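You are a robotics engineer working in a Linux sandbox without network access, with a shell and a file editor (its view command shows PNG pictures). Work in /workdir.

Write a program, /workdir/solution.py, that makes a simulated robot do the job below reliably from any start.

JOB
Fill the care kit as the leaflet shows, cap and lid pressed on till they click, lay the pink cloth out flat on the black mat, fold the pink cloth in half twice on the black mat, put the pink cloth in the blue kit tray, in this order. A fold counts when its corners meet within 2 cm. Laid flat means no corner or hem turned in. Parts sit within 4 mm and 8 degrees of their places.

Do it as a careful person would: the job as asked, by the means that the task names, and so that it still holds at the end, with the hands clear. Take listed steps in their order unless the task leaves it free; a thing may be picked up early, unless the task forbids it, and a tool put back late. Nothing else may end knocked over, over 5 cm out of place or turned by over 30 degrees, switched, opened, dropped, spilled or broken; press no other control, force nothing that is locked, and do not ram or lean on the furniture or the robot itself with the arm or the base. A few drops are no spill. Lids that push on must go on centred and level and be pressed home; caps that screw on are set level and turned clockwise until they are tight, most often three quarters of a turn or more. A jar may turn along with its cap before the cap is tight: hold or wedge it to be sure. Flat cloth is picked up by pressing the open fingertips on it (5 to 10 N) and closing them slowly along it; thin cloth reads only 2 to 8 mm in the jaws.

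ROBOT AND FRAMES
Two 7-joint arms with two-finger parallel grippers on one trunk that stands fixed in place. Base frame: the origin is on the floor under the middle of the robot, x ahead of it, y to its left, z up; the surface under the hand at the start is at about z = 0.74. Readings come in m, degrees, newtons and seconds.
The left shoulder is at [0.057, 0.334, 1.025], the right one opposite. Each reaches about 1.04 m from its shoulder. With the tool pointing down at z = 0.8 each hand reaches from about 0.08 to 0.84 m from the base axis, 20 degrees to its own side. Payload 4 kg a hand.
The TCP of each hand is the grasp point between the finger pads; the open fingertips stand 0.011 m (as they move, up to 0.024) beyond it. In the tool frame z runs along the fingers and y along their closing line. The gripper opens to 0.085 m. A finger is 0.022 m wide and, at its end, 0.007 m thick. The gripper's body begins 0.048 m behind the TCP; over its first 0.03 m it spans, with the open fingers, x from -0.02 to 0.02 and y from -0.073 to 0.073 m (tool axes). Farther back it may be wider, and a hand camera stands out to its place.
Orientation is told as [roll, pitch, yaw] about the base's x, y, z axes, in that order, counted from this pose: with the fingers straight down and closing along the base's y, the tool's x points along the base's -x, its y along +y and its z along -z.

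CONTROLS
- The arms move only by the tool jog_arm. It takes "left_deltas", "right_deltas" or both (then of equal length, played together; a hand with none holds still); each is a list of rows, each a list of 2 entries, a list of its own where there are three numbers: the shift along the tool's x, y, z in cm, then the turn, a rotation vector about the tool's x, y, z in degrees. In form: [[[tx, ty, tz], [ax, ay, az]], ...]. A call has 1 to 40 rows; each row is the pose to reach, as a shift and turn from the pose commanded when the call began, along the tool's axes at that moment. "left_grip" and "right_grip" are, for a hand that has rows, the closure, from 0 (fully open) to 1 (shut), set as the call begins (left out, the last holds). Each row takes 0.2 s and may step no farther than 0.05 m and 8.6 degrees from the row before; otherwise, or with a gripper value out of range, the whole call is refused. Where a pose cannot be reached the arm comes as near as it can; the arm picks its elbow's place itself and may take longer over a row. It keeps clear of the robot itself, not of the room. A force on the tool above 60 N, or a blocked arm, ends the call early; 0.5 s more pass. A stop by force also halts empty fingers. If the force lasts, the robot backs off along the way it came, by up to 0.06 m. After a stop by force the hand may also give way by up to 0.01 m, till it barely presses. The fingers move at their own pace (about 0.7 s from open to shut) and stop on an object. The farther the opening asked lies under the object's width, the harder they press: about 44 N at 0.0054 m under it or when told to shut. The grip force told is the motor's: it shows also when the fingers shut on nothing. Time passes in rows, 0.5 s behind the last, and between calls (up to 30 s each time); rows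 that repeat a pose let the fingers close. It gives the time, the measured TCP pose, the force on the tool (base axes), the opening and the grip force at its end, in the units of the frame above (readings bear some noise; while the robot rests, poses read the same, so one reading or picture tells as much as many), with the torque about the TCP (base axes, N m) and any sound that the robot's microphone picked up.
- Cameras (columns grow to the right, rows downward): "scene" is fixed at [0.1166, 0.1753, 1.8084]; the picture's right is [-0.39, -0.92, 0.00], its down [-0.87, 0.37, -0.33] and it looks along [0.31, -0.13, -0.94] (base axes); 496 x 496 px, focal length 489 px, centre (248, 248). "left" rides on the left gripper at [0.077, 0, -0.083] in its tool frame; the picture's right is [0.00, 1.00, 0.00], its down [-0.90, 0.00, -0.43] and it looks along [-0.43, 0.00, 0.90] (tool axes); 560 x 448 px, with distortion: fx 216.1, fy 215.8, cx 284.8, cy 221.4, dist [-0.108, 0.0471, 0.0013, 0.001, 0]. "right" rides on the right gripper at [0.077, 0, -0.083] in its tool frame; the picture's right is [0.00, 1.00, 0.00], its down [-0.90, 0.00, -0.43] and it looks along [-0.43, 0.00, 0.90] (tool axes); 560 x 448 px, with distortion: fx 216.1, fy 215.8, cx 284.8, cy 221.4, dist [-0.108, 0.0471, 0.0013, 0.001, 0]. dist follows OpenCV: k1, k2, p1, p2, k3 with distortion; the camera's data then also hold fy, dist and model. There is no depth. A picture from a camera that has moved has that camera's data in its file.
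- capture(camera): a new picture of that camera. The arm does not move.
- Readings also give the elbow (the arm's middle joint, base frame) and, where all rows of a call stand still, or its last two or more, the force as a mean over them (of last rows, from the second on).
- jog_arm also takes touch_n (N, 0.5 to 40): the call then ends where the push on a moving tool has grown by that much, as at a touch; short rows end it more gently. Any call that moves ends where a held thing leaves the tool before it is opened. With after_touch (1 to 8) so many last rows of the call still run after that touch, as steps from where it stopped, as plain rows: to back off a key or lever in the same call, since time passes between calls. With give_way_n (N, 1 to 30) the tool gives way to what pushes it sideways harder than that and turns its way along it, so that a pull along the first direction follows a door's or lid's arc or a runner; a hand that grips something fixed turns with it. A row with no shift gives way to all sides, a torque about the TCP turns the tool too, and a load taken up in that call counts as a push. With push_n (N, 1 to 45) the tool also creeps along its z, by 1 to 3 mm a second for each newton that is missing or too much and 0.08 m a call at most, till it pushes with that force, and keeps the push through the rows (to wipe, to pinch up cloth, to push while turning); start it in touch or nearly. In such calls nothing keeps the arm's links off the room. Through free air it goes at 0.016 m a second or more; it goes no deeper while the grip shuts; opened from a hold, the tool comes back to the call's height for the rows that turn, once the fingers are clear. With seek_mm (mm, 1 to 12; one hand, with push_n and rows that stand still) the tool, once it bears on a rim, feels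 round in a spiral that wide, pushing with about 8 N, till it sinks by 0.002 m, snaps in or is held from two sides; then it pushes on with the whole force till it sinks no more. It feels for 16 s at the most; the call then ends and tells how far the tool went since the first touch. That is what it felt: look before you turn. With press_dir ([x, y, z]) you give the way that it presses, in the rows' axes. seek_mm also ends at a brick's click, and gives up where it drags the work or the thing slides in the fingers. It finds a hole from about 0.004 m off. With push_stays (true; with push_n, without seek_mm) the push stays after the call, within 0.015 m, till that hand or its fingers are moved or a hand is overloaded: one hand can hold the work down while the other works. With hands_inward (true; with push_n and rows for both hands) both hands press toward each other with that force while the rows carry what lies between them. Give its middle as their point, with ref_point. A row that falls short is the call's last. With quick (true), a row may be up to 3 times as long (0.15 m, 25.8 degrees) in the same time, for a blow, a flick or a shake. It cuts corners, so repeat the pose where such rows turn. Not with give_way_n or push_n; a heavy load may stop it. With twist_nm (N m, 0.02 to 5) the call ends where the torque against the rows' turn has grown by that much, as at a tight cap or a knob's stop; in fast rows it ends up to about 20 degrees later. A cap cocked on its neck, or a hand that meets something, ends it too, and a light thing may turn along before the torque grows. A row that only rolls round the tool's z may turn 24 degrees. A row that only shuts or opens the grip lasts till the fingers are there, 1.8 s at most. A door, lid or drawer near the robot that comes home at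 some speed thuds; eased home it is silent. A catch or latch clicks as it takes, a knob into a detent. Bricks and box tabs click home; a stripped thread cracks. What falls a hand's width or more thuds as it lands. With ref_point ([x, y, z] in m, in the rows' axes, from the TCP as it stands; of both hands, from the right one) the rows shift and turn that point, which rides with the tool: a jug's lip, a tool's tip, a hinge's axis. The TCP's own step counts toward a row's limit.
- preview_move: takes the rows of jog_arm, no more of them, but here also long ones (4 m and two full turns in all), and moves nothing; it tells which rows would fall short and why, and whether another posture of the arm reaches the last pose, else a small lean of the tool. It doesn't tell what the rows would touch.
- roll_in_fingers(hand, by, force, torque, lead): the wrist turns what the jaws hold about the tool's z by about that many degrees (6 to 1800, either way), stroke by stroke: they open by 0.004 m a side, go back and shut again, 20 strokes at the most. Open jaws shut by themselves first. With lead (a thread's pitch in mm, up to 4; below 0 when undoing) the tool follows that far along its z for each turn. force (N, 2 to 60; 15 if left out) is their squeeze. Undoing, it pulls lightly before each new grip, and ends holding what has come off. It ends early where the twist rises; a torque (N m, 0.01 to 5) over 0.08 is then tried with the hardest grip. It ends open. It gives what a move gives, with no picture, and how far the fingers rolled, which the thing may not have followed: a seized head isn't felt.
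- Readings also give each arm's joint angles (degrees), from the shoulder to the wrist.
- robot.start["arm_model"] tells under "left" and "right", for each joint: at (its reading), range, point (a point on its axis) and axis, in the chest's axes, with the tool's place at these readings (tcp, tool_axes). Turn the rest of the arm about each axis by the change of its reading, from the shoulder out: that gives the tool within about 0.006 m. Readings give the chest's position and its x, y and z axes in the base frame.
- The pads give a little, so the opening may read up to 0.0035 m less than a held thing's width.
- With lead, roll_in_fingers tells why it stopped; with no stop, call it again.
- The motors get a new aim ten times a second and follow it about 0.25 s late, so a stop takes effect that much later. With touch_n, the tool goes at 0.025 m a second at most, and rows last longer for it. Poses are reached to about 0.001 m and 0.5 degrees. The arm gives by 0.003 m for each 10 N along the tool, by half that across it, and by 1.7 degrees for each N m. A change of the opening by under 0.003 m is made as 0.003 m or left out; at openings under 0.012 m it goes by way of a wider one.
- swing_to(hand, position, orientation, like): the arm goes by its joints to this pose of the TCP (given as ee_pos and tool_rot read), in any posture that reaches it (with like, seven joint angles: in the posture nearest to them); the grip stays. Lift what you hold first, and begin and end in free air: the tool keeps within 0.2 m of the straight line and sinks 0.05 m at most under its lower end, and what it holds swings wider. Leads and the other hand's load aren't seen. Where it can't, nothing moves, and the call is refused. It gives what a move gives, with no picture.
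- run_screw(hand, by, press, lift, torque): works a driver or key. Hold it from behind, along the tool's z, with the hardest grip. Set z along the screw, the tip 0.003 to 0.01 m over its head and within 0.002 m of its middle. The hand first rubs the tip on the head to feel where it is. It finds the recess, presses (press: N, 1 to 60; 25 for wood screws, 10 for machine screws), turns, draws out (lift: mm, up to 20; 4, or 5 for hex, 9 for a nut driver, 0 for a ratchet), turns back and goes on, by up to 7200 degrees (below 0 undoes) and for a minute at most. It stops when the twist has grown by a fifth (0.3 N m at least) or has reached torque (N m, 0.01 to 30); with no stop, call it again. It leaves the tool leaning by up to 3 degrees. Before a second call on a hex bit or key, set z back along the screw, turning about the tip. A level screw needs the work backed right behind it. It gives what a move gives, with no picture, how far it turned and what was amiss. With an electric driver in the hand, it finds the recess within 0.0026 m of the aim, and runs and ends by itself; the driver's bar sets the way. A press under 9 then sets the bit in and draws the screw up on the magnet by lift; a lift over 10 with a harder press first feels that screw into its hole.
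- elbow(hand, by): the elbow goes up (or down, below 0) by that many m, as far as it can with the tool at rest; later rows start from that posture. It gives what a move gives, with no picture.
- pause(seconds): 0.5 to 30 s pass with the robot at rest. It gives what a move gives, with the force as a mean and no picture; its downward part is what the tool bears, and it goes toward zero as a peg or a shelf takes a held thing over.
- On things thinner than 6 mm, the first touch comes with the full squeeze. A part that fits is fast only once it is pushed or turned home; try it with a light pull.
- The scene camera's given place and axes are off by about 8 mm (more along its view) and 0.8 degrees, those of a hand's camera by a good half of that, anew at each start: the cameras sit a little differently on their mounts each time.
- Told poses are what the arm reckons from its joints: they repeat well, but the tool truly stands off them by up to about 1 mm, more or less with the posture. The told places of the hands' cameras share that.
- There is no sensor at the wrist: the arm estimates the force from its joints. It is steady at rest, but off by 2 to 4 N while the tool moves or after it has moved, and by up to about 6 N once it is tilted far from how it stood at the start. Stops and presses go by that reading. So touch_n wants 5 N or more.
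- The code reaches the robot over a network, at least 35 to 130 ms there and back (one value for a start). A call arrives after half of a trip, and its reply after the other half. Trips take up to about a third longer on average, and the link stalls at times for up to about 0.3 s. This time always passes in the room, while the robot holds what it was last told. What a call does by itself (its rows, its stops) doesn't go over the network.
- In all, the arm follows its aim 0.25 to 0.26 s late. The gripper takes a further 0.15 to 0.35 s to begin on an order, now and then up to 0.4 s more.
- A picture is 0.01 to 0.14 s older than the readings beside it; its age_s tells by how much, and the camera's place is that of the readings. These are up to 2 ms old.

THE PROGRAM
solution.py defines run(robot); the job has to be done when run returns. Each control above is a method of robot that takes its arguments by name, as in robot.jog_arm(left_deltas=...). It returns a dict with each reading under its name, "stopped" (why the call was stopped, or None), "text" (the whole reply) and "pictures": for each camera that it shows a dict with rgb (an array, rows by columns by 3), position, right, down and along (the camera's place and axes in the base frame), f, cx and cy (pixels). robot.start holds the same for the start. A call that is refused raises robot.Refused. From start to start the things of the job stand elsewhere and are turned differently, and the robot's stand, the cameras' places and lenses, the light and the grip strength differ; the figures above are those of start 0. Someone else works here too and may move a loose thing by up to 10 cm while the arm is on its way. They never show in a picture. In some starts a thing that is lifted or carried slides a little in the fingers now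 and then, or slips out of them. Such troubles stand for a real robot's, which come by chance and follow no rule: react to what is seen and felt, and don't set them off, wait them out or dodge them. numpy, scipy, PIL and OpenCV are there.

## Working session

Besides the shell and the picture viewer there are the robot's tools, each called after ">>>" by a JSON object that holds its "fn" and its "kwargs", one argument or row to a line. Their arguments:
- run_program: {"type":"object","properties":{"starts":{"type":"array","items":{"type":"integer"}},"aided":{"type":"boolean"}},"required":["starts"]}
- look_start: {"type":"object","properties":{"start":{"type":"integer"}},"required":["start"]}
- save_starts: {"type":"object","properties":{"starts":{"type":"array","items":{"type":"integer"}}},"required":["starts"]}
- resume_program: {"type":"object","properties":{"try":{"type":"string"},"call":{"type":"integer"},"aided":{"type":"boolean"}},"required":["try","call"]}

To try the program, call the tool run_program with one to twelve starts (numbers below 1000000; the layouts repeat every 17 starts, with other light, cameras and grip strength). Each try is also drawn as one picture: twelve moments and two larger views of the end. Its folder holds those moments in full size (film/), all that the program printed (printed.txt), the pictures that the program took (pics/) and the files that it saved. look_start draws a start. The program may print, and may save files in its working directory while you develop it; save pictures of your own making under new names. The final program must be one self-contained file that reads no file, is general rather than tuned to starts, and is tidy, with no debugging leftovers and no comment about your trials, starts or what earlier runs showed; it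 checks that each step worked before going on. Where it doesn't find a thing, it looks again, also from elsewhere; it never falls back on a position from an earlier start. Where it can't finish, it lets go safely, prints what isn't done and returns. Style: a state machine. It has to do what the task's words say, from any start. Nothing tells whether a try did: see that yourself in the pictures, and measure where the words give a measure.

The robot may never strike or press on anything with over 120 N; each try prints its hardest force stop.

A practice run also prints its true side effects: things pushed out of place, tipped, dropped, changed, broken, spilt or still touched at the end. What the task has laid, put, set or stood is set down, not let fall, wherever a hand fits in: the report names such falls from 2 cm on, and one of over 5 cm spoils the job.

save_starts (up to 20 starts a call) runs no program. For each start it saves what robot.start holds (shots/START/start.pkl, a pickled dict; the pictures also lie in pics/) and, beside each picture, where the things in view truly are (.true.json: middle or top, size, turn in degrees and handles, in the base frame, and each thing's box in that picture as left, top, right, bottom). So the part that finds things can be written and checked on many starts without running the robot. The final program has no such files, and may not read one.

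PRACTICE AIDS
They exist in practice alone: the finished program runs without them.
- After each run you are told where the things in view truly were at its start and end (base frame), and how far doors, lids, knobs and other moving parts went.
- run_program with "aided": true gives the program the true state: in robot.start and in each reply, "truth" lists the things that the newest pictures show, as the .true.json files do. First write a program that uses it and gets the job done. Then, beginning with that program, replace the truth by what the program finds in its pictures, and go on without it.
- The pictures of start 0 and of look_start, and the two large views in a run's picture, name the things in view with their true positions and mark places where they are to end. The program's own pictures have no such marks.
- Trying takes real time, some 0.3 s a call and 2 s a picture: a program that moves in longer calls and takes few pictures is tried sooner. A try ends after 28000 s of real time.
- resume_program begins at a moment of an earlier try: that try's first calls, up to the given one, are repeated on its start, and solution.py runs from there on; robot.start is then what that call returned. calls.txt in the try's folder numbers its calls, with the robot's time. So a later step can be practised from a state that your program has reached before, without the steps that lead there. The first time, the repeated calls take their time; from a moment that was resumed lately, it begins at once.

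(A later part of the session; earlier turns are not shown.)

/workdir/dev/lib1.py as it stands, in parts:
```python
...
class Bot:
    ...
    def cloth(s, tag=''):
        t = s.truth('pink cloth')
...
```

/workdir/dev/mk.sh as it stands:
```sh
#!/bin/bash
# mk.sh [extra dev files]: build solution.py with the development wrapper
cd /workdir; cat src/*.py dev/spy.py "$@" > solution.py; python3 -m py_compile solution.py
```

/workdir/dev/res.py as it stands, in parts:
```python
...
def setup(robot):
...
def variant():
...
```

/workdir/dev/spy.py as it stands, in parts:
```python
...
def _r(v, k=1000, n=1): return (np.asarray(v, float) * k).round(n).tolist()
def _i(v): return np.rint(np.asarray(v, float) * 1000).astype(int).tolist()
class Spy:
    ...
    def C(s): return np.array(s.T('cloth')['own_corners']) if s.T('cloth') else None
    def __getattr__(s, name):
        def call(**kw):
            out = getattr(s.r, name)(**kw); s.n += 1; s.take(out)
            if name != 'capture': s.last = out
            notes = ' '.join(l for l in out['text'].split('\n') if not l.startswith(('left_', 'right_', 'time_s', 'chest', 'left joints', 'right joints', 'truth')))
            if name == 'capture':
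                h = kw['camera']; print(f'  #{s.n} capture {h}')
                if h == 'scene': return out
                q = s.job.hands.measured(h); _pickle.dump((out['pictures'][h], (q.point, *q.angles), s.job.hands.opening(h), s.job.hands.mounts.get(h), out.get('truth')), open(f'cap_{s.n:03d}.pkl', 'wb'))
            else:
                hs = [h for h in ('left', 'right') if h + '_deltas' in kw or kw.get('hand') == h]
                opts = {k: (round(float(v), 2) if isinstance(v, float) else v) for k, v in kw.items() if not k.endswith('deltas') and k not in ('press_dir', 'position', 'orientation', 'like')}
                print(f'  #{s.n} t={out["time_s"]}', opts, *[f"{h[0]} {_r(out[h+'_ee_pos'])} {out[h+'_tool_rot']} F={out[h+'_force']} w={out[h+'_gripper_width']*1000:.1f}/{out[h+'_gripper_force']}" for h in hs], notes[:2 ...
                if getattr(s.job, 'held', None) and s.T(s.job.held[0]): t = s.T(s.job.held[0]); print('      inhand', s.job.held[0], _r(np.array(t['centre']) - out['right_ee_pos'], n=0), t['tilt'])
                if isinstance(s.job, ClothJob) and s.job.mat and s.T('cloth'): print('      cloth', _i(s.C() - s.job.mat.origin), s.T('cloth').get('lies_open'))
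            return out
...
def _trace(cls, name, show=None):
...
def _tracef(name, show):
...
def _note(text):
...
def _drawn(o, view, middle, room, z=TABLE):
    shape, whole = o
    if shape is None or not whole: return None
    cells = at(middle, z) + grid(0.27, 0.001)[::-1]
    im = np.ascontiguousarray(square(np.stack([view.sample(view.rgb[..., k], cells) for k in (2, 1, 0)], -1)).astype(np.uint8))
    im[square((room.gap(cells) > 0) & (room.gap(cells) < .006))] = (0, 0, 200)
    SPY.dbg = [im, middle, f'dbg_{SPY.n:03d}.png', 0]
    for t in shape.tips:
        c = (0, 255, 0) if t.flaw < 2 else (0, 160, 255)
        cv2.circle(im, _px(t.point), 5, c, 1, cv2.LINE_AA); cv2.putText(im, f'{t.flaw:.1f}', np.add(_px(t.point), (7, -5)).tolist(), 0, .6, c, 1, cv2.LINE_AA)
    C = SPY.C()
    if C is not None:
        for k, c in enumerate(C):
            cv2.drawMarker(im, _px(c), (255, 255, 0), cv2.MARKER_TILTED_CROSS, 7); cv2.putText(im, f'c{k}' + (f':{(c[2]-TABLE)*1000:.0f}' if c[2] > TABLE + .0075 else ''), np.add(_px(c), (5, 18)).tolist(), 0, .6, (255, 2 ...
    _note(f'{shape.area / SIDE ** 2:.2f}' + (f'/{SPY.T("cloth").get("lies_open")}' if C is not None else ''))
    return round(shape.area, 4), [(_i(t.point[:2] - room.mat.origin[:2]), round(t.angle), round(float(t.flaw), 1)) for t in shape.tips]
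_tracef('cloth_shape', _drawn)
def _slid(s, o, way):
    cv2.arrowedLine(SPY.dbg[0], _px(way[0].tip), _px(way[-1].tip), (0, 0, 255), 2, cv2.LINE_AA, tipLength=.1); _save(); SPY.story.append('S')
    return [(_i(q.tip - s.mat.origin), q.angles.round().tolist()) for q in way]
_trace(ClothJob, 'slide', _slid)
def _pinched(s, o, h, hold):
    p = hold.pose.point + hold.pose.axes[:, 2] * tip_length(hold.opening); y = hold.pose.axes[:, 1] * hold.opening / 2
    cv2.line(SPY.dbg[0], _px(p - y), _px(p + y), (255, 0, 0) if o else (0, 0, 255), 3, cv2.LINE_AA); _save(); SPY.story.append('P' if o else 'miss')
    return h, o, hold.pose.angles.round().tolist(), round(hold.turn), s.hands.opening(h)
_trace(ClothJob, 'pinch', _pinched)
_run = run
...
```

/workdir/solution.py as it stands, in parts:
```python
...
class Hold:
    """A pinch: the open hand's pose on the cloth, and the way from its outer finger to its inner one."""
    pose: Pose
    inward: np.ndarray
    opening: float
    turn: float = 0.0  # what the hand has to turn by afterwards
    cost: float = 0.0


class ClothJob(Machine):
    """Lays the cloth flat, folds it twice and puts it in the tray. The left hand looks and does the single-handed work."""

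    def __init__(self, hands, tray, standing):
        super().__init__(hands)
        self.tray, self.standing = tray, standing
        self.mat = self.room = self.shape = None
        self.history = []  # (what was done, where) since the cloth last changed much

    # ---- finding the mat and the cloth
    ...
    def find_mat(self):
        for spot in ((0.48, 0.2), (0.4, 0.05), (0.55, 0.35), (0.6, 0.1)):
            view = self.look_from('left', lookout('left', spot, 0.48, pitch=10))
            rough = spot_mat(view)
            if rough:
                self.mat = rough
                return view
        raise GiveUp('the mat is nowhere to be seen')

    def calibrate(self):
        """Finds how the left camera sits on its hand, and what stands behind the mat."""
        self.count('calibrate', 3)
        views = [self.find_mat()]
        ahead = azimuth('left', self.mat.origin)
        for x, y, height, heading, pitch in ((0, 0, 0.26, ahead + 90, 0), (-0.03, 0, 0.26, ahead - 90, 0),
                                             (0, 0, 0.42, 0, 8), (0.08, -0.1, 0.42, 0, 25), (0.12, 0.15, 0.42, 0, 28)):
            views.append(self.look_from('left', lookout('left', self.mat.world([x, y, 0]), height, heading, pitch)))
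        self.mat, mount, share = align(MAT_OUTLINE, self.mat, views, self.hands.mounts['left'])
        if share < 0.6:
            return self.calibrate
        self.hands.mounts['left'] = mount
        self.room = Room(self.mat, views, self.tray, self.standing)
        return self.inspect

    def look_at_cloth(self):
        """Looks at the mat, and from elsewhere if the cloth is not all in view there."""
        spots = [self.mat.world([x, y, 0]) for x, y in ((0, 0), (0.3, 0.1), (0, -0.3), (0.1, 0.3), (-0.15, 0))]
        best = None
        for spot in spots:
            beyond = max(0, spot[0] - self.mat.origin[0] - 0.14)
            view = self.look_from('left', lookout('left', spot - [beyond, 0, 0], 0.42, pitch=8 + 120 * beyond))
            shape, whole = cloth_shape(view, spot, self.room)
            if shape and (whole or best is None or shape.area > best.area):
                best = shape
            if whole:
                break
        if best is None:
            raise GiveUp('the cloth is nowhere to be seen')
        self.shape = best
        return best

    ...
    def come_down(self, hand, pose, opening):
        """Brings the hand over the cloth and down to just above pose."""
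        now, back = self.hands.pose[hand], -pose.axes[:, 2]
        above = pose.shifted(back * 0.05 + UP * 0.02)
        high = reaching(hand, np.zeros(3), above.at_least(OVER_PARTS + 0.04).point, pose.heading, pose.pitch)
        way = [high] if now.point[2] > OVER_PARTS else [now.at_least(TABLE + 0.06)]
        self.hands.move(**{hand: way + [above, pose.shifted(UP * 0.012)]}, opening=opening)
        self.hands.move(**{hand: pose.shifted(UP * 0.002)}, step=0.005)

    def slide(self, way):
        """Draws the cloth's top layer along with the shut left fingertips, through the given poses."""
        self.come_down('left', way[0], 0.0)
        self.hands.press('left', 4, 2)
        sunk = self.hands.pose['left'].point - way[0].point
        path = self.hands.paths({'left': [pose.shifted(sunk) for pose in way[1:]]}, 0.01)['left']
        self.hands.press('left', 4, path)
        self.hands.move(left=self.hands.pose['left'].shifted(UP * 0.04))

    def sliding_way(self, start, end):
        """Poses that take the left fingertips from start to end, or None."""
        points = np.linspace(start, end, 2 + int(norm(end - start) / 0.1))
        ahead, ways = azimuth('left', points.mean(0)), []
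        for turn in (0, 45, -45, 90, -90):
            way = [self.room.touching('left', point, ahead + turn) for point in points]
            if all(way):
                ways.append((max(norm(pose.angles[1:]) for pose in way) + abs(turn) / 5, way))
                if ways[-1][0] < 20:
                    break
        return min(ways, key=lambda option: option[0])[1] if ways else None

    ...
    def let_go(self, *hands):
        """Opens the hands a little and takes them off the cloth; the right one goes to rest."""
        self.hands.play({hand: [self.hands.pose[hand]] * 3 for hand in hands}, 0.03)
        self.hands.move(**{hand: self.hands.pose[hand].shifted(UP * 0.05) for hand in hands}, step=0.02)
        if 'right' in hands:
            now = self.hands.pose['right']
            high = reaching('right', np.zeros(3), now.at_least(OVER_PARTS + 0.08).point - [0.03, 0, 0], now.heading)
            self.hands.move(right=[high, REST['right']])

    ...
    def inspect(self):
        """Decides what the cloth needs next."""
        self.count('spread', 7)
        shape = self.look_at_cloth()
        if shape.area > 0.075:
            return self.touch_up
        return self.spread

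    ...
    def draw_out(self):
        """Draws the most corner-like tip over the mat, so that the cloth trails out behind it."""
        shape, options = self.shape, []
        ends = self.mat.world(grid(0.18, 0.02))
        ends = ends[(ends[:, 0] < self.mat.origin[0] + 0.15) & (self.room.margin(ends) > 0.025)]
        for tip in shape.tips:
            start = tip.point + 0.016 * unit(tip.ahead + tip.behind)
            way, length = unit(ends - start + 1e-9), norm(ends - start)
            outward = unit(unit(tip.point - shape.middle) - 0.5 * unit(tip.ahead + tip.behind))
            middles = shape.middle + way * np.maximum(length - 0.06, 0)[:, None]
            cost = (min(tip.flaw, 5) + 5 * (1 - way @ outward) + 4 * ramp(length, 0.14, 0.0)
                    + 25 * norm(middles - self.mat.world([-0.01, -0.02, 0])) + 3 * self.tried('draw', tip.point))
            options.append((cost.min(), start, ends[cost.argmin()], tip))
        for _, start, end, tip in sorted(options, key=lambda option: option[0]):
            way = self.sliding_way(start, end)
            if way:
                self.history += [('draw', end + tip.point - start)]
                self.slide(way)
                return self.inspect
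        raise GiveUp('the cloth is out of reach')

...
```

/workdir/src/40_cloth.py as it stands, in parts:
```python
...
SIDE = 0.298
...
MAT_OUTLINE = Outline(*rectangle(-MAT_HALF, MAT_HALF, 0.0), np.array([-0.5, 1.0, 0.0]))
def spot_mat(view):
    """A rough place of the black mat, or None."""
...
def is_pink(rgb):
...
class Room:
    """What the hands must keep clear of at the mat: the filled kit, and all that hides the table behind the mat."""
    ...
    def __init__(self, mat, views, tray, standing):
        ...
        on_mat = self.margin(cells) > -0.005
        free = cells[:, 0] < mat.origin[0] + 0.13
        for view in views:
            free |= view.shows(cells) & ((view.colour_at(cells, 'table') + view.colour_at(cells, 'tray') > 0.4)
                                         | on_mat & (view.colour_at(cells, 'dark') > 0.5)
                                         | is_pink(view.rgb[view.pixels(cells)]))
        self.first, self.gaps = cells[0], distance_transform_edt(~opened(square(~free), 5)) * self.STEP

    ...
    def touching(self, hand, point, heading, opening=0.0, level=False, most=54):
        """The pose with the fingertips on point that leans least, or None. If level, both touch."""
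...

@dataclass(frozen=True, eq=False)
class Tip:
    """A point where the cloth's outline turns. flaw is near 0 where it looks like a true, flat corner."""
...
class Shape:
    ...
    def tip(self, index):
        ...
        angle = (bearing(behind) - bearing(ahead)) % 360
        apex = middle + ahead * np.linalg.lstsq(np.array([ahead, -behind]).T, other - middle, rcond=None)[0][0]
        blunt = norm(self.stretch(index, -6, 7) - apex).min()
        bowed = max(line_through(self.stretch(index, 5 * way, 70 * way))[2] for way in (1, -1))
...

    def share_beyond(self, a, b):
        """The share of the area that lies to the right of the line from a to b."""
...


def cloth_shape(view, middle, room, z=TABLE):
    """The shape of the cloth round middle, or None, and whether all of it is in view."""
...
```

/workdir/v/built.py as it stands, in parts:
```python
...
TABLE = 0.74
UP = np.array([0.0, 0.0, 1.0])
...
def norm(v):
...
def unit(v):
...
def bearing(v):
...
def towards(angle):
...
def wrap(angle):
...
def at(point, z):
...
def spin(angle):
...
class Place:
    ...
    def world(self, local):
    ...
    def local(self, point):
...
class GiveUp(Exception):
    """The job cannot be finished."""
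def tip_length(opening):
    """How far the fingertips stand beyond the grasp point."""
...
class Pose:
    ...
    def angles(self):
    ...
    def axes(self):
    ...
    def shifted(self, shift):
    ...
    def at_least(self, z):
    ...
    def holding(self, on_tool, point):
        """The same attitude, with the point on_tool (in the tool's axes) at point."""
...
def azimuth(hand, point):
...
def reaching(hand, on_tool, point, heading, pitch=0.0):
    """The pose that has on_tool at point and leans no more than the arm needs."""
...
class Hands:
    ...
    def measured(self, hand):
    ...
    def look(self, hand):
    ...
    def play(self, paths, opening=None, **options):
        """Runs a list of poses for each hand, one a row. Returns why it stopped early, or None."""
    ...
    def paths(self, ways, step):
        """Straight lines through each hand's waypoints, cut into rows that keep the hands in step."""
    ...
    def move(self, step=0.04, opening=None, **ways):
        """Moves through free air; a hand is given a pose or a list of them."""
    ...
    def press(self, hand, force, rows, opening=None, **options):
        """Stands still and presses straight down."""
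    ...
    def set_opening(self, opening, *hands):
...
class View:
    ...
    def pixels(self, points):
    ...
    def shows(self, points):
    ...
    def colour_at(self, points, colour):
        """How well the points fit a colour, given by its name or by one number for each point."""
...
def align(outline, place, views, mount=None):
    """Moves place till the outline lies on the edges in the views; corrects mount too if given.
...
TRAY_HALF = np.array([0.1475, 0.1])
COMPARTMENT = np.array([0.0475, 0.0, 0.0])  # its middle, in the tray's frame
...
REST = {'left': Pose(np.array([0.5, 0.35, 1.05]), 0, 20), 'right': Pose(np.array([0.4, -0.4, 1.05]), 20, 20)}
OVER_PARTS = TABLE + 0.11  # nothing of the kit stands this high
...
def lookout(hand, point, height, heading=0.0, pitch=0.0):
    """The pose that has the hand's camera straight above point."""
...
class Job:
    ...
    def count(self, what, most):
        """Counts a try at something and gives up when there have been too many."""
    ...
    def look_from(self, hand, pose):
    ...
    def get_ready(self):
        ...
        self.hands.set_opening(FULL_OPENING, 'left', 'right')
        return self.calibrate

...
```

```bash
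cd /workdir; python3 - <<'E'
s=open('src/40_cloth.py').read()
s=s.replace("""            free |= view.shows(cells) & ((view.colour_at(cells, 'table') + view.colour_at(cells, 'tray') > 0.4)
                                         | on_mat & (view.colour_at(cells, 'dark') > 0.5)
                                         | is_pink(view.rgb[view.pixels(cells)]))
""","""            free |= view.shows(cells) & ((view.colour_at(cells, 'table') > 0.4) | is_pink(view.rgb[view.pixels(cells)])
                                         | on_mat & (view.colour_at(cells, 'dark') > 0.5))
""")
s=s.replace("""        free = cells[:, 0] < mat.origin[0] + 0.13
""","""        free = (cells[:, 0] < mat.origin[0] + 0.13) | (np.abs(tray.local(cells)[:, :2]) < TRAY_HALF + 0.015).all(1)
""")
s=s.replace("""    def share_beyond(""","""    def corners(self):
        \"\"\"Where the lines of its four sides meet: near right, far right, far left, near left.\"\"\"
        middle, _, turn = cv2.minAreaRect(self.outline[:, :2].astype(np.float32))
        offsets, sides = self.outline - at(middle, self.middle[2]), []
        for outward in (towards(wrap(4 * turn) / 4 + a) for a in (180, -90, 0, 90)):
            along = offsets @ np.cross(UP, outward)
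            side = self.outline[(offsets @ outward > 0) & (np.abs(along) < 0.75 * along.max())]
            x, y, *point = cv2.fitLine(side[:, :2].astype(np.float32) * 1000, cv2.DIST_HUBER, 0, 0.01, 0.01).ravel()
            sides.append((at(point, self.middle[2] * 1000) / 1000, at((x, y), 0)))
        return np.array([crossing(*sides[k], *sides[(k + 1) % 4]) for k in range(4)])

    def hem(self, outward, point):
        \"\"\"The outline's outermost point on the line through point, as a finger's width meets it.\"\"\"
        beside = np.abs((self.outline - point) @ np.cross(UP, outward))
        return point + outward * ((self.outline[beside < beside.min() + 0.01] - point) @ outward).max()

    def share_beyond(""")
s=s.replace("""        apex = middle + ahead * np.linalg.lstsq(np.array([ahead, -behind]).T, other - middle, rcond=None)[0][0]
""","""        apex = crossing(middle, ahead, other, behind)
""")
s=s.replace("""@dataclass(frozen=True, eq=False)
class Tip:""","""def crossing(point, along, other, other_along):
    return point + along * np.linalg.lstsq(np.array([along, -other_along]).T, other - point, rcond=None)[0][0]


def hem_shift(view, points, outward):
    \"\"\"How far outward the cloth's edge lies from the points where it was.\"\"\"
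    offsets, strength = view.edges(np.maximum(view.rgb @ [1, -1, 0], 0), points, np.tile(-outward, (len(points), 1)), 0.025)
    return -np.median(offsets[strength > 0.3]) if (strength > 0.3).sum() > 3 else 0.0


@dataclass(frozen=True, eq=False)
class Tip:""")
open('src/40_cloth.py','w').write(s)
E
cat > src/60_clothjob.py <<'E'


@dataclass(frozen=True)
class Grip:
    """A way to pinch cloth at its edge, with the outer finger beside it and the inner one on it."""
    opening: float
    outside: float  # how far from the edge the outer finger starts
    drop: float  # how much lower than the inner finger the outer one is kept
    follow: float  # the share of the closing that the hand follows inward; at a half the inner finger stays put


ONE_LAYER = Grip(0.035, 0.005, 0.0, 0.0)
TWO_LAYERS = Grip(0.036, 0.002, 0.0035, 0.5)
FOUR_LAYERS = Grip(0.045, 0.006, 0.004, 0.5)
INSET = 0.014  # from a corner to the middle of the fingers that hold it


@dataclass(frozen=True, eq=False)
class Hold:
    """A pinch: the open hand's pose on the cloth, and the way from its outer finger to its inner one."""
    pose: Pose
    inward: np.ndarray
    grip: Grip
    turn: float = 0.0  # what the hand has to turn by afterwards
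    cost: float = 0.0

    def closed_to(self, opening):
        pose, grip = self.pose, self.grip
        spot = pose.point + pose.axes[:, 2] * tip_length(grip.opening) + self.inward * (grip.opening - opening) * grip.follow
        roll = min(14, math.degrees(math.atan2(grip.drop, opening))) * np.sign(self.inward @ towards(pose.heading + 90))
        return replace(pose, roll=roll).holding([0, 0, tip_length(opening)], spot + UP * grip.drop / 2)


class ClothMoves(Machine):
    """What the hands can do with cloth. The left hand does the looking and most of the single-handed work."""

    def __init__(self, hands):
        super().__init__(hands)
        self.mat = self.room = self.shape = None

    def look_at_cloth(self, z=TABLE):
        """Looks at the mat, and from elsewhere if the cloth is not all in view there."""
        best = None
        for x, y in ((0, 0), (0.3, 0.1), (0, -0.3), (0.1, 0.3), (-0.15, 0)):
            beyond = max(0, x - 0.14)
            view = self.look_from('left', lookout('left', self.mat.world([x - beyond, y, 0]), 0.42, pitch=8 + 120 * beyond))
            shape, whole = cloth_shape(view, self.mat.world([x, y, 0]), self.room, z)
            if shape and (whole or best is None or shape.area > best.area):
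                best = shape
            if whole:
                break
        if best is None:
            raise GiveUp('the cloth is nowhere to be seen')
        self.shape = best
        return best

    def come_down(self, hand, pose, opening):
        """Brings the hand over the cloth and down to just above pose."""
        now, back = self.hands.pose[hand], -pose.axes[:, 2]
        above = pose.shifted(back * 0.05 + UP * 0.02)
        high = reaching(hand, np.zeros(3), above.at_least(OVER_PARTS + 0.04).point, pose.heading, pose.pitch)
        way = [high] if now.point[2] > OVER_PARTS else [now.at_least(TABLE + 0.06)]
        self.hands.move(**{hand: way + [above, pose.shifted(UP * 0.014)]}, opening=opening)
        self.hands.move(**{hand: pose.shifted(UP * 0.004)}, step=0.005)

    def slide(self, way):
        """Draws the cloth's top layer along with the shut left fingertips, through the given poses."""
        self.come_down('left', way[0], 0.0)
        self.hands.press('left', 4, 3)
        sunk = self.hands.pose['left'].point - way[0].point
        path = self.hands.paths({'left': [pose.shifted(sunk) for pose in way[1:]]}, 0.01)['left']
        self.hands.press('left', 4, path)
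        self.hands.move(left=self.hands.pose['left'].shifted(UP * 0.04))

    def sliding_way(self, start, end):
        """Poses that take the left fingertips from start to end, or None."""
        points = np.linspace(at(start, TABLE), at(end, TABLE), 2 + int(norm(end - start) / 0.1))
        ahead, ways = azimuth('left', points.mean(0)), []
        for turn in (0, 45, -45, 90, -90):
            way = [self.room.touching('left', point, ahead + turn) for point in points]
            if all(way):
                ways.append((max(norm(pose.angles[1:]) for pose in way) + abs(turn) / 5, way))
                if ways[-1][0] < 20:
                    break
        return min(ways, key=lambda option: option[0])[1] if ways else None

    def holds_at(self, hand, edge, inward, grip, slacks=(0,), turn=0.0):
        """The pinches that the hand can make at this point of an edge."""
        spot = at(edge + inward * (grip.opening / 2 - grip.outside), TABLE)
        ahead = azimuth(hand, spot)
        for flip, slack in itertools.product((90, -90), slacks):
            heading = ahead + wrap(bearing(inward) + flip + slack - ahead)
            pose = self.room.touching(hand, spot, heading, grip.opening, level=True, most=45)
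            if pose:
                cost = abs(slack) / 15 + (pose.pitch / 30) ** 2 + abs(heading - ahead) / 200
                yield Hold(pose, spin(slack) @ inward, grip, turn, cost)

    def best_hold(self, hand, edge, inward, grip):
        hold = min(self.holds_at(hand, edge, inward, grip), key=lambda hold: hold.cost, default=None)
        if hold is None:
            raise GiveUp('the cloth is out of reach')
        return hold

    def pinch(self, hand, hold):
        """Presses the open fingertips down and closes them slowly. Tells whether they hold cloth."""
        self.come_down(hand, hold.closed_to(hold.grip.opening), hold.grip.opening)
        self.hands.press(hand, 7, 4)
        for opening in np.arange(hold.grip.opening - 0.006, 0.0115, -0.006):
            pose = hold.closed_to(opening)
            self.hands.press(hand, 7, [replace(pose, point=at(pose.point, self.hands.pose[hand].point[2]))], opening)
        self.hands.press(hand, 6, 3, 0.0)
        self.hands.press(hand, 2, 2)
        return self.layers(hand) > 0

    def layers(self, hand):
        """How many thicknesses of cloth the shut fingers hold."""
        return round((self.hands.opening(hand) + 0.0003) / 0.0014 + 0.15)

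    def let_go(self, *hands, wipe=np.zeros(3)):
        """Opens the hands a little and takes them off the cloth; the right one goes to rest."""
        self.hands.play({hand: [self.hands.pose[hand]] * 2 for hand in hands}, 0.03)
        self.hands.move(**{hand: [self.hands.pose[hand].shifted(wipe + UP * z) for z in (0, 0.05)] for hand in hands},
                        step=0.015)
        if 'right' in hands:
            now = self.hands.pose['right']
            high = reaching('right', np.zeros(3), now.at_least(OVER_PARTS + 0.08).point - [0.03, 0, 0], now.heading)
            self.hands.move(right=[high, REST['right']])

    def carry(self, stations, step):
        self.hands.move(**{hand: [station[hand] for station in stations] for hand in stations[0]}, step=step)

    def arc(self, holds, starts, ends, stations):
        """For each station (share of the way, height): the hands' poses between their starts and ends."""
        return [{hand: reaching(hand, [0, 0, tip_length(0)],
                                at(starts[hand] + (ends[hand] - starts[hand]) * share, TABLE + height),
                                hold.pose.heading, hold.pose.pitch * (1 - share))
                 for hand, hold in holds.items()} for share, height in stations]


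class ClothJob(ClothMoves):
    """Lays the cloth flat, folds it twice and puts it in the tray."""

    def __init__(self, hands, tray, standing):
        super().__init__(hands)
        self.tray, self.standing = tray, standing
        self.history = []  # (what was done, where) since the cloth last changed much
        self.corners = None  # of the cloth before the last fold

    # ---- finding the mat and the cloth

    def begin(self):
        self.hands.move(right=[self.hands.pose['right'].at_least(OVER_PARTS + 0.05), REST['right']])
        return self.calibrate

    def find_mat(self):
        for spot in ((0.48, 0.2), (0.4, 0.05), (0.55, 0.35), (0.6, 0.1)):
            view = self.look_from('left', lookout('left', spot, 0.48, pitch=10))
            self.mat = spot_mat(view)
            if self.mat:
                return view
        raise GiveUp('the mat is nowhere to be seen')

    def calibrate(self):
        """Finds how the left camera sits on its hand, and what stands behind the mat."""
        self.count('calibrate', 3)
        views = [self.find_mat()]
        ahead = azimuth('left', self.mat.origin)
        for x, y, height, heading, pitch in ((0, 0, 0.26, ahead + 90, 0), (-0.03, 0, 0.26, ahead - 90, 0),
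                                             (0, 0, 0.42, 0, 8), (0.08, -0.1, 0.42, 0, 25), (0.12, 0.15, 0.42, 0, 28)):
            views.append(self.look_from('left', lookout('left', self.mat.world([x, y, 0]), height, heading, pitch)))
        self.mat, mount, share = align(MAT_OUTLINE, self.mat, views, self.hands.mounts['left'])
        if share < 0.6:
            return self.calibrate
        self.hands.mounts['left'] = mount
        self.room = Room(self.mat, views, self.tray, self.standing)
        return self.inspect

    # ---- laying it flat

    def inspect(self):
        """Decides what the cloth needs next."""
        self.count('spread', 7)
        shape = self.look_at_cloth()
        if shape.area > 0.075:
            return self.touch_up
        return self.spread

    def touch_up(self):
        return None

    # ---- folding it

    def crease(self):
        """Pinches the right hem where the second fold will be held, so that it buckles there when it lies under."""
        near, far, *_ = self.shape.corners()
        inward = np.cross(UP, unit(far - near))
        self.pinch('left', self.best_hold('left', self.shape.hem(-inward, far + (near - far) * CREASE_AT), inward, TWO_LAYERS_CREASE))
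        self.let_go('left')
        self.look_at_cloth()
        return self.fold_once

    def fold_once(self):
        """Both hands carry the near corners onto the far ones."""
        self.corners = near_right, far_right, far_left, near_left = self.shape.corners()
        across = unit(near_left - near_right)
        inward = np.cross(across, UP)
        edges = {'left': near_left - across * INSET, 'right': near_right + across * INSET}
        holds = {hand: self.best_hold(hand, edge, inward, ONE_LAYER) for hand, edge in edges.items()}
        for hand, hold in holds.items():
            if not self.pinch(hand, hold):
                self.let_go(*{'left', hand})
                return self.inspect
        starts = {hand: self.hands.pose[hand].tip for hand in holds}
        ends = {'left': far_left - across * INSET - inward * SHORT1, 'right': far_right + across * INSET - inward * SHORT1}
        self.carry(self.arc(holds, starts, ends, ((0.12, 0.05), (0.4, 0.1))), 0.025)
        view = self.hands.look('left')
        for hand, first, last in (('left', 0.08, 0.3), ('right', 0.7, 0.92)):
            ends[hand] += inward * hem_shift(view, far_left + np.linspace(first, last, 9)[:, None] * (far_right - far_left), inward)
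        self.carry(self.arc(holds, starts, ends, ((0.7, 0.09), (0.95, 0.04), (1, 0.009))), 0.02)
        self.let_go('left', 'right', wipe=inward * WIPE1)
        return self.check_once

    def check_once(self):
        self.look_at_cloth(TABLE + 0.003)
        return self.fold_twice

    def fold_twice(self):
        """The left hand carries the right end onto the left one."""
        self.corners = near_right, far_right, far_left, near_left = self.shape.corners()
        inward = unit(near_left + far_left - near_right - far_right)
        edge = self.shape.hem(-inward, far_right + unit(near_right - far_right) * CREASE_AT * SIDE)
        holds = {'left': self.best_hold('left', edge, inward, TWO_LAYERS)}
        self.pinch('left', holds['left'])
        starts = {'left': self.hands.pose['left'].tip}
        ends = {'left': far_left + unit(near_left - far_left) * CREASE_AT * SIDE - inward * SHORT2}
        self.carry(self.arc(holds, starts, ends, ((0.12, 0.045), (0.4, 0.09))), 0.02)
        view = self.hands.look('left')
        ends['left'] += inward * hem_shift(view, far_left + np.linspace(0.2, 0.8, 9)[:, None] * (near_left - far_left), inward)
        self.carry(self.arc(holds, starts, ends, ((0.7, 0.08), (0.95, 0.04), (1, 0.012))), 0.02)
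        self.let_go('left', wipe=inward * WIPE2)
        return self.check_twice

    def check_twice(self):
        self.look_at_cloth(TABLE + 0.005)
        return self.stow

    # ---- putting it in the tray

    def stow(self):
        """Draws the folded cloth by its last fold over the tray's rim, so that its layers never hang free."""
        near_right, far_right, *_ = self.shape.corners()
        inward = np.cross(UP, unit(far_right - near_right))
        end = self.tray.world(COMPARTMENT + [0, -0.045, 0])
        hand = 'left' if end[1] + near_right[1] > 0 else 'right'
        if hand == 'right':
            self.hands.move(left=REST['left'])
        hold = self.best_hold(hand, self.shape.hem(-inward, (near_right + far_right) / 2), inward, FOUR_LAYERS)
        self.pinch(hand, hold)
        start = self.hands.pose[hand].tip
        way = [at(start - inward * 0.02, TABLE + 0.025), end + [0, 0.19, 0.045], end + [0, 0.03, 0.045], end + UP * 0.018]
        self.carry([{hand: reaching(hand, [0, 0, tip_length(0)], point, hold.pose.heading)} for point in way], 0.015)
        self.let_go(hand)
        return self.check_stowed

    def check_stowed(self):
        spot = self.tray.world(COMPARTMENT)
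        cloth_shape(self.look_from('left', lookout('left', spot + [0, 0.05, 0], 0.36, pitch=8)), spot, self.room, TABLE + 0.01)

    def recover(self):
        self.hands.set_opening(0.04, 'left', 'right')
        for hand in ('left', 'right'):
            self.hands.move(**{hand: self.hands.pose[hand].at_least(OVER_PARTS + 0.05)})
        self.hands.move(right=REST['right'])
        return self.inspect


CREASE_AT = 0.22
TWO_LAYERS_CREASE = Grip(0.036, 0.003, 0.001, 0.5)
SHORT1, WIPE1, SHORT2, WIPE2 = 0.028, 0.01, 0.03, 0.015
E
git -C /workdir status >/dev/null 2>&1 || (cd /workdir && git init -q . 2>/dev/null); which git; cp v/built.py dev/old_built.py; sed -n '/def spread/,/def touch_up/p;/def corner_hold/,/def carry/p;/def tried/,/def spread/p' dev/old_built.py | wc -l; grep -n "def spread" runs/033_start4/solution.py
python3 - <<'E'
s=open('/workdir/dev/spy.py').read()
s=s.replace("_trace(ClothJob, 'slide', _slid)","_trace(ClothMoves, 'slide', _slid)").replace("_trace(ClothJob, 'pinch', _pinched)","_trace(ClothMoves, 'pinch', _pinched)")
s=s.replace("hold.opening","hold.grip.opening").replace("SPY.story.append('P' if o else 'miss')","SPY.story.append(f'P{s.layers(h)}')")
s=s.replace("_tracef('cloth_shape', _drawn)","_tracef('cloth_shape', _drawn)\n_tracef('hem_shift', lambda o, *a: _r(o))")
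s=s.replace("    return round(shape.area, 4), [","    if C is not None and shape.area < 0.055: d = np.sort([norm(C[i] - C[j]) for i in range(4) for j in range(i)]); _note(f'gap {_i(d[:2])} all {_i(d[-1])} z {_i(C[:, 2] - TABLE)}')\n    return round(shape.area, 4), [")
s=s.replace("                q = s.job.hands.measured(h);","                cv2.imwrite(f'shot_{s.n:03d}.png', out['pictures'][h]['rgb'][..., ::-1]) if isinstance(s.job, ClothJob) else 0; q = s.job.hands.measured(h);")
open('/workdir/dev/spy.py','w').write(s)
E
cat > dev/e15.py <<'E'
def _run(robot):
    job = setup(robot); H = job.hands; H.mounts['left'] = np.array([0.00025, 0.00195, -0.0047, 0.00213, -0.0015, 0.0072])
    globals().update(TESTS[variant()])
    H.move(right=REST['right']); job.look_at_cloth(); state = job.crease
    while state and state != job.inspect: state = state()
TESTS = [{}]
E
echo 0 > dev/counter; dev/mk.sh dev/res.py dev/e15.py
```

```text
0
1172:    def spread(self):
which: no git in (/usr/local/sbin:/usr/local/bin:/usr/sbin:/usr/bin:/sbin:/bin)
```

>>> {"fn": "resume_program", "kwargs": {
  "try": "011_start16",
  "call": 75,
  "aided": true
}}

```text
start 16: the program ran to its end; ended at 331 s after 82 calls; force stops 0; side effects: none; picture: runs/042_start16/film.png
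truly, at the start (base frame, m): blue mist bottle middle [0.272, -0.573, 0.784], turned 11.0 degrees; red dust blower middle [0.515, -0.448, 0.784], turned 177.0 degrees; silver polish tin middle [0.275, -0.458, 0.755], turned -63.0 degrees; brown dropper bottle middle [0.399, -0.407, 0.774], turned 155.0 degrees; green swab tube middle [0.582, -0.399, 0.773], turned -68.0 degrees; yellow port brush middle [0.44, -0.506, 0.77], turned -65.0 degrees; orange pump cap middle [0.391, -0.458, 0.754], turned -70.0 degrees; purple tin lid middle [0.362, -0.528, 0.745], turned 7.0 degrees; pink cloth middle [0.716, 0.1, 0.761], its own corners [[0.788, 0.025, 0.748], [0.738, 0.111, 0.743], [0.696, 0.21, 0.741], [0.672, 0.021, 0.742]], 29% lying open; black mat top [0.432, 0.08, 0.74], turned -90.0 degrees; kit case top [0.472, -0.26, 0.744], turned -90.0 degrees; blue kit tray middle [0.425, -0.26, 0.752], turned -90.0 degrees; pocketed middle frame middle [0.447, -0.675, 0.756], turned -90.0 degrees; care kit leaflet middle [0.731, -0.249, 0.873], turned -84.0 degrees; wide parts rest middle [0.447, -0.725, 0.746], turned -90.0 degrees
truly, at the end (base frame, m): blue mist bottle middle [0.272, -0.573, 0.784], turned 11.0 degrees; red dust blower middle [0.515, -0.448, 0.784], turned 177.0 degrees; silver polish tin middle [0.275, -0.458, 0.755], turned -63.0 degrees; brown dropper bottle middle [0.399, -0.407, 0.774], turned 155.0 degrees; green swab tube middle [0.582, -0.399, 0.773], turned -68.0 degrees; yellow port brush middle [0.44, -0.506, 0.77], turned -65.0 degrees; orange pump cap middle [0.391, -0.458, 0.754], turned -70.0 degrees; purple tin lid middle [0.362, -0.528, 0.745], turned 7.0 degrees; pink cloth middle [0.458, -0.243, 0.755], its own corners [[0.534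, -0.216, 0.746], [0.54, -0.291, 0.745], [0.546, -0.181, 0.764], [0.528, -0.179, 0.769]], 30% lying open; black mat top [0.432, 0.08, 0.74], turned -90.0 degrees; kit case top [0.469, -0.274, 0.744], turned -93.0 degrees; blue kit tray middle [0.421, -0.271, 0.752], turned -93.0 degrees; care kit leaflet middle [0.731, -0.249, 0.873], turned -84.0 degrees; pocketed middle frame middle [0.447, -0.675, 0.756], turned -90.0 degrees
{}
```

```bash
cd /workdir; grep -E "pinch|NOTE|hem_shift|STORY" runs/042_start16/log.txt; python3 dev/mo.py 042 'shot*' ':' 4 0.75
```

```text
  NOTE 0.99/1.0
    pinch ('left', False, [0.0, 0.0, 0.0], 0, 0.0)
    pinch ('left', True, [-88.0, -12.0, 0.0], 0, 0.0018)
    pinch ('right', True, [92.0, 0.0, 0.0], 0, 0.0007)
    hem_shift -5.7
    hem_shift 0.0
  NOTE 0.48/0.49
  NOTE gap [16, 45] all 292 z [19, 9, 7, 8]
    pinch ('left', True, [1.0, 0.0, 0.0], 0, 0.001)
    hem_shift 2.1
  NOTE 0.30/0.33
  NOTE gap [18, 40] all 157 z [1, 1, 7, 6]
    pinch ('right', True, [-21.0, 0.0, 0.0], 0, 0.0063)
  NOTE 0.28/0.3
  NOTE gap [19, 41] all 115 z [6, 5, 24, 29]
STORY 0.99/1.0 P0 P2 P1 0.48/0.49 gap [16, 45] all 292 z [19, 9, 7, 8] P1 0.30/0.33 gap [18, 40] all 157 z [1, 1, 7, 6] P5 0.28/0.3 gap [19, 41] all 115 z [6, 5, 24, 29]
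```

View /workdir/v/m.png

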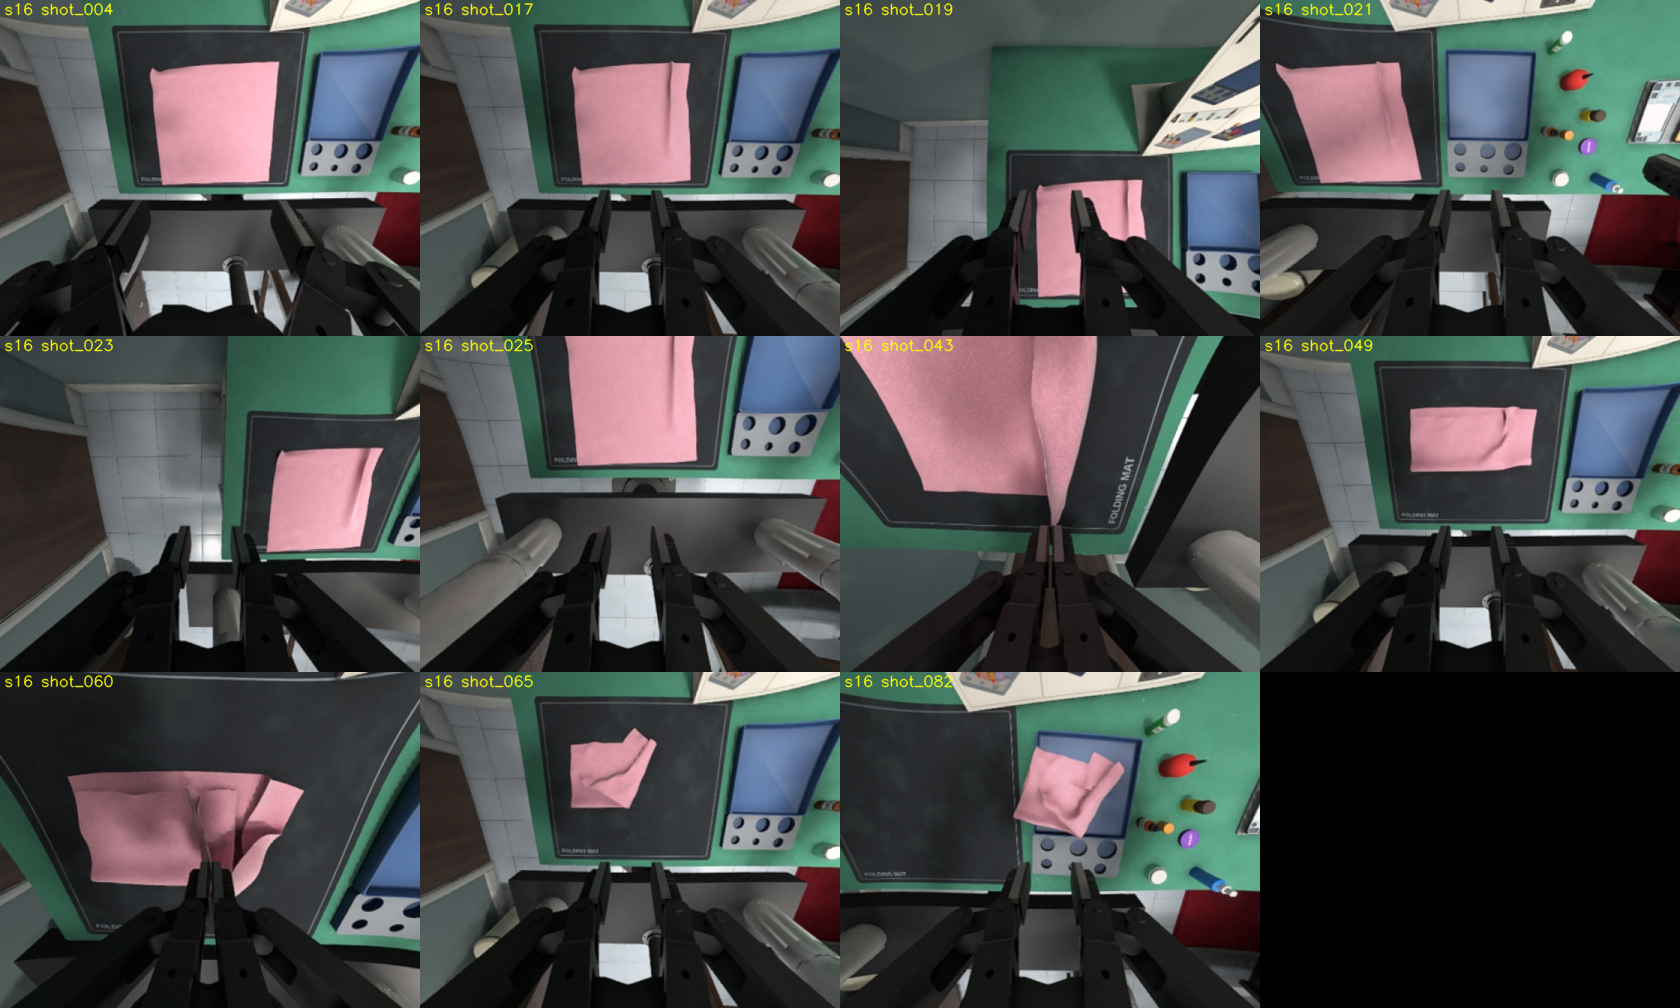

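```bash
cd /workdir; ls; wc -l src/*.py dev/*.py
```

```text
__pycache__
dev
pics
runs
shots
solution.py
src
start0
v
    85 src/00_head.py
   179 src/10_hands.py
   161 src/20_view.py
   182 src/30_kitsee.py
   173 src/40_cloth.py
   238 src/50_job.py
   279 src/60_clothjob.py
    10 src/90_run.py
    25 dev/base3.py
    75 dev/base5.py
    28 dev/base8.py
    24 dev/e11.py
    45 dev/e12.py
    13 dev/e13.py
     8 dev/e14.py
     6 dev/e15.py
    26 dev/evalspot.py
    75 dev/exp1.py
    18 dev/exp10.py
    24 dev/exp2.py
   126 dev/exp3.py
    70 dev/exp4.py
   138 dev/exp5.py
    31 dev/exp6.py
    40 dev/exp7.py
    38 dev/exp8.py
    26 dev/exp9.py
    36 dev/f2.py
    12 dev/inhand.py
    71 dev/lib0.py
   173 dev/lib1.py
     9 dev/look1.py
    17 dev/mm.py
    16 dev/mo.py
    23 dev/mont.py
     9 dev/nokit.py
    24 dev/off.py
   823 dev/old_built.py
    15 dev/p2.py
    17 dev/res.py
   101 dev/spy.py
    89 dev/vis1.py
    10 dev/zoom.py
     8 dev/zs.py
  3596 total
```

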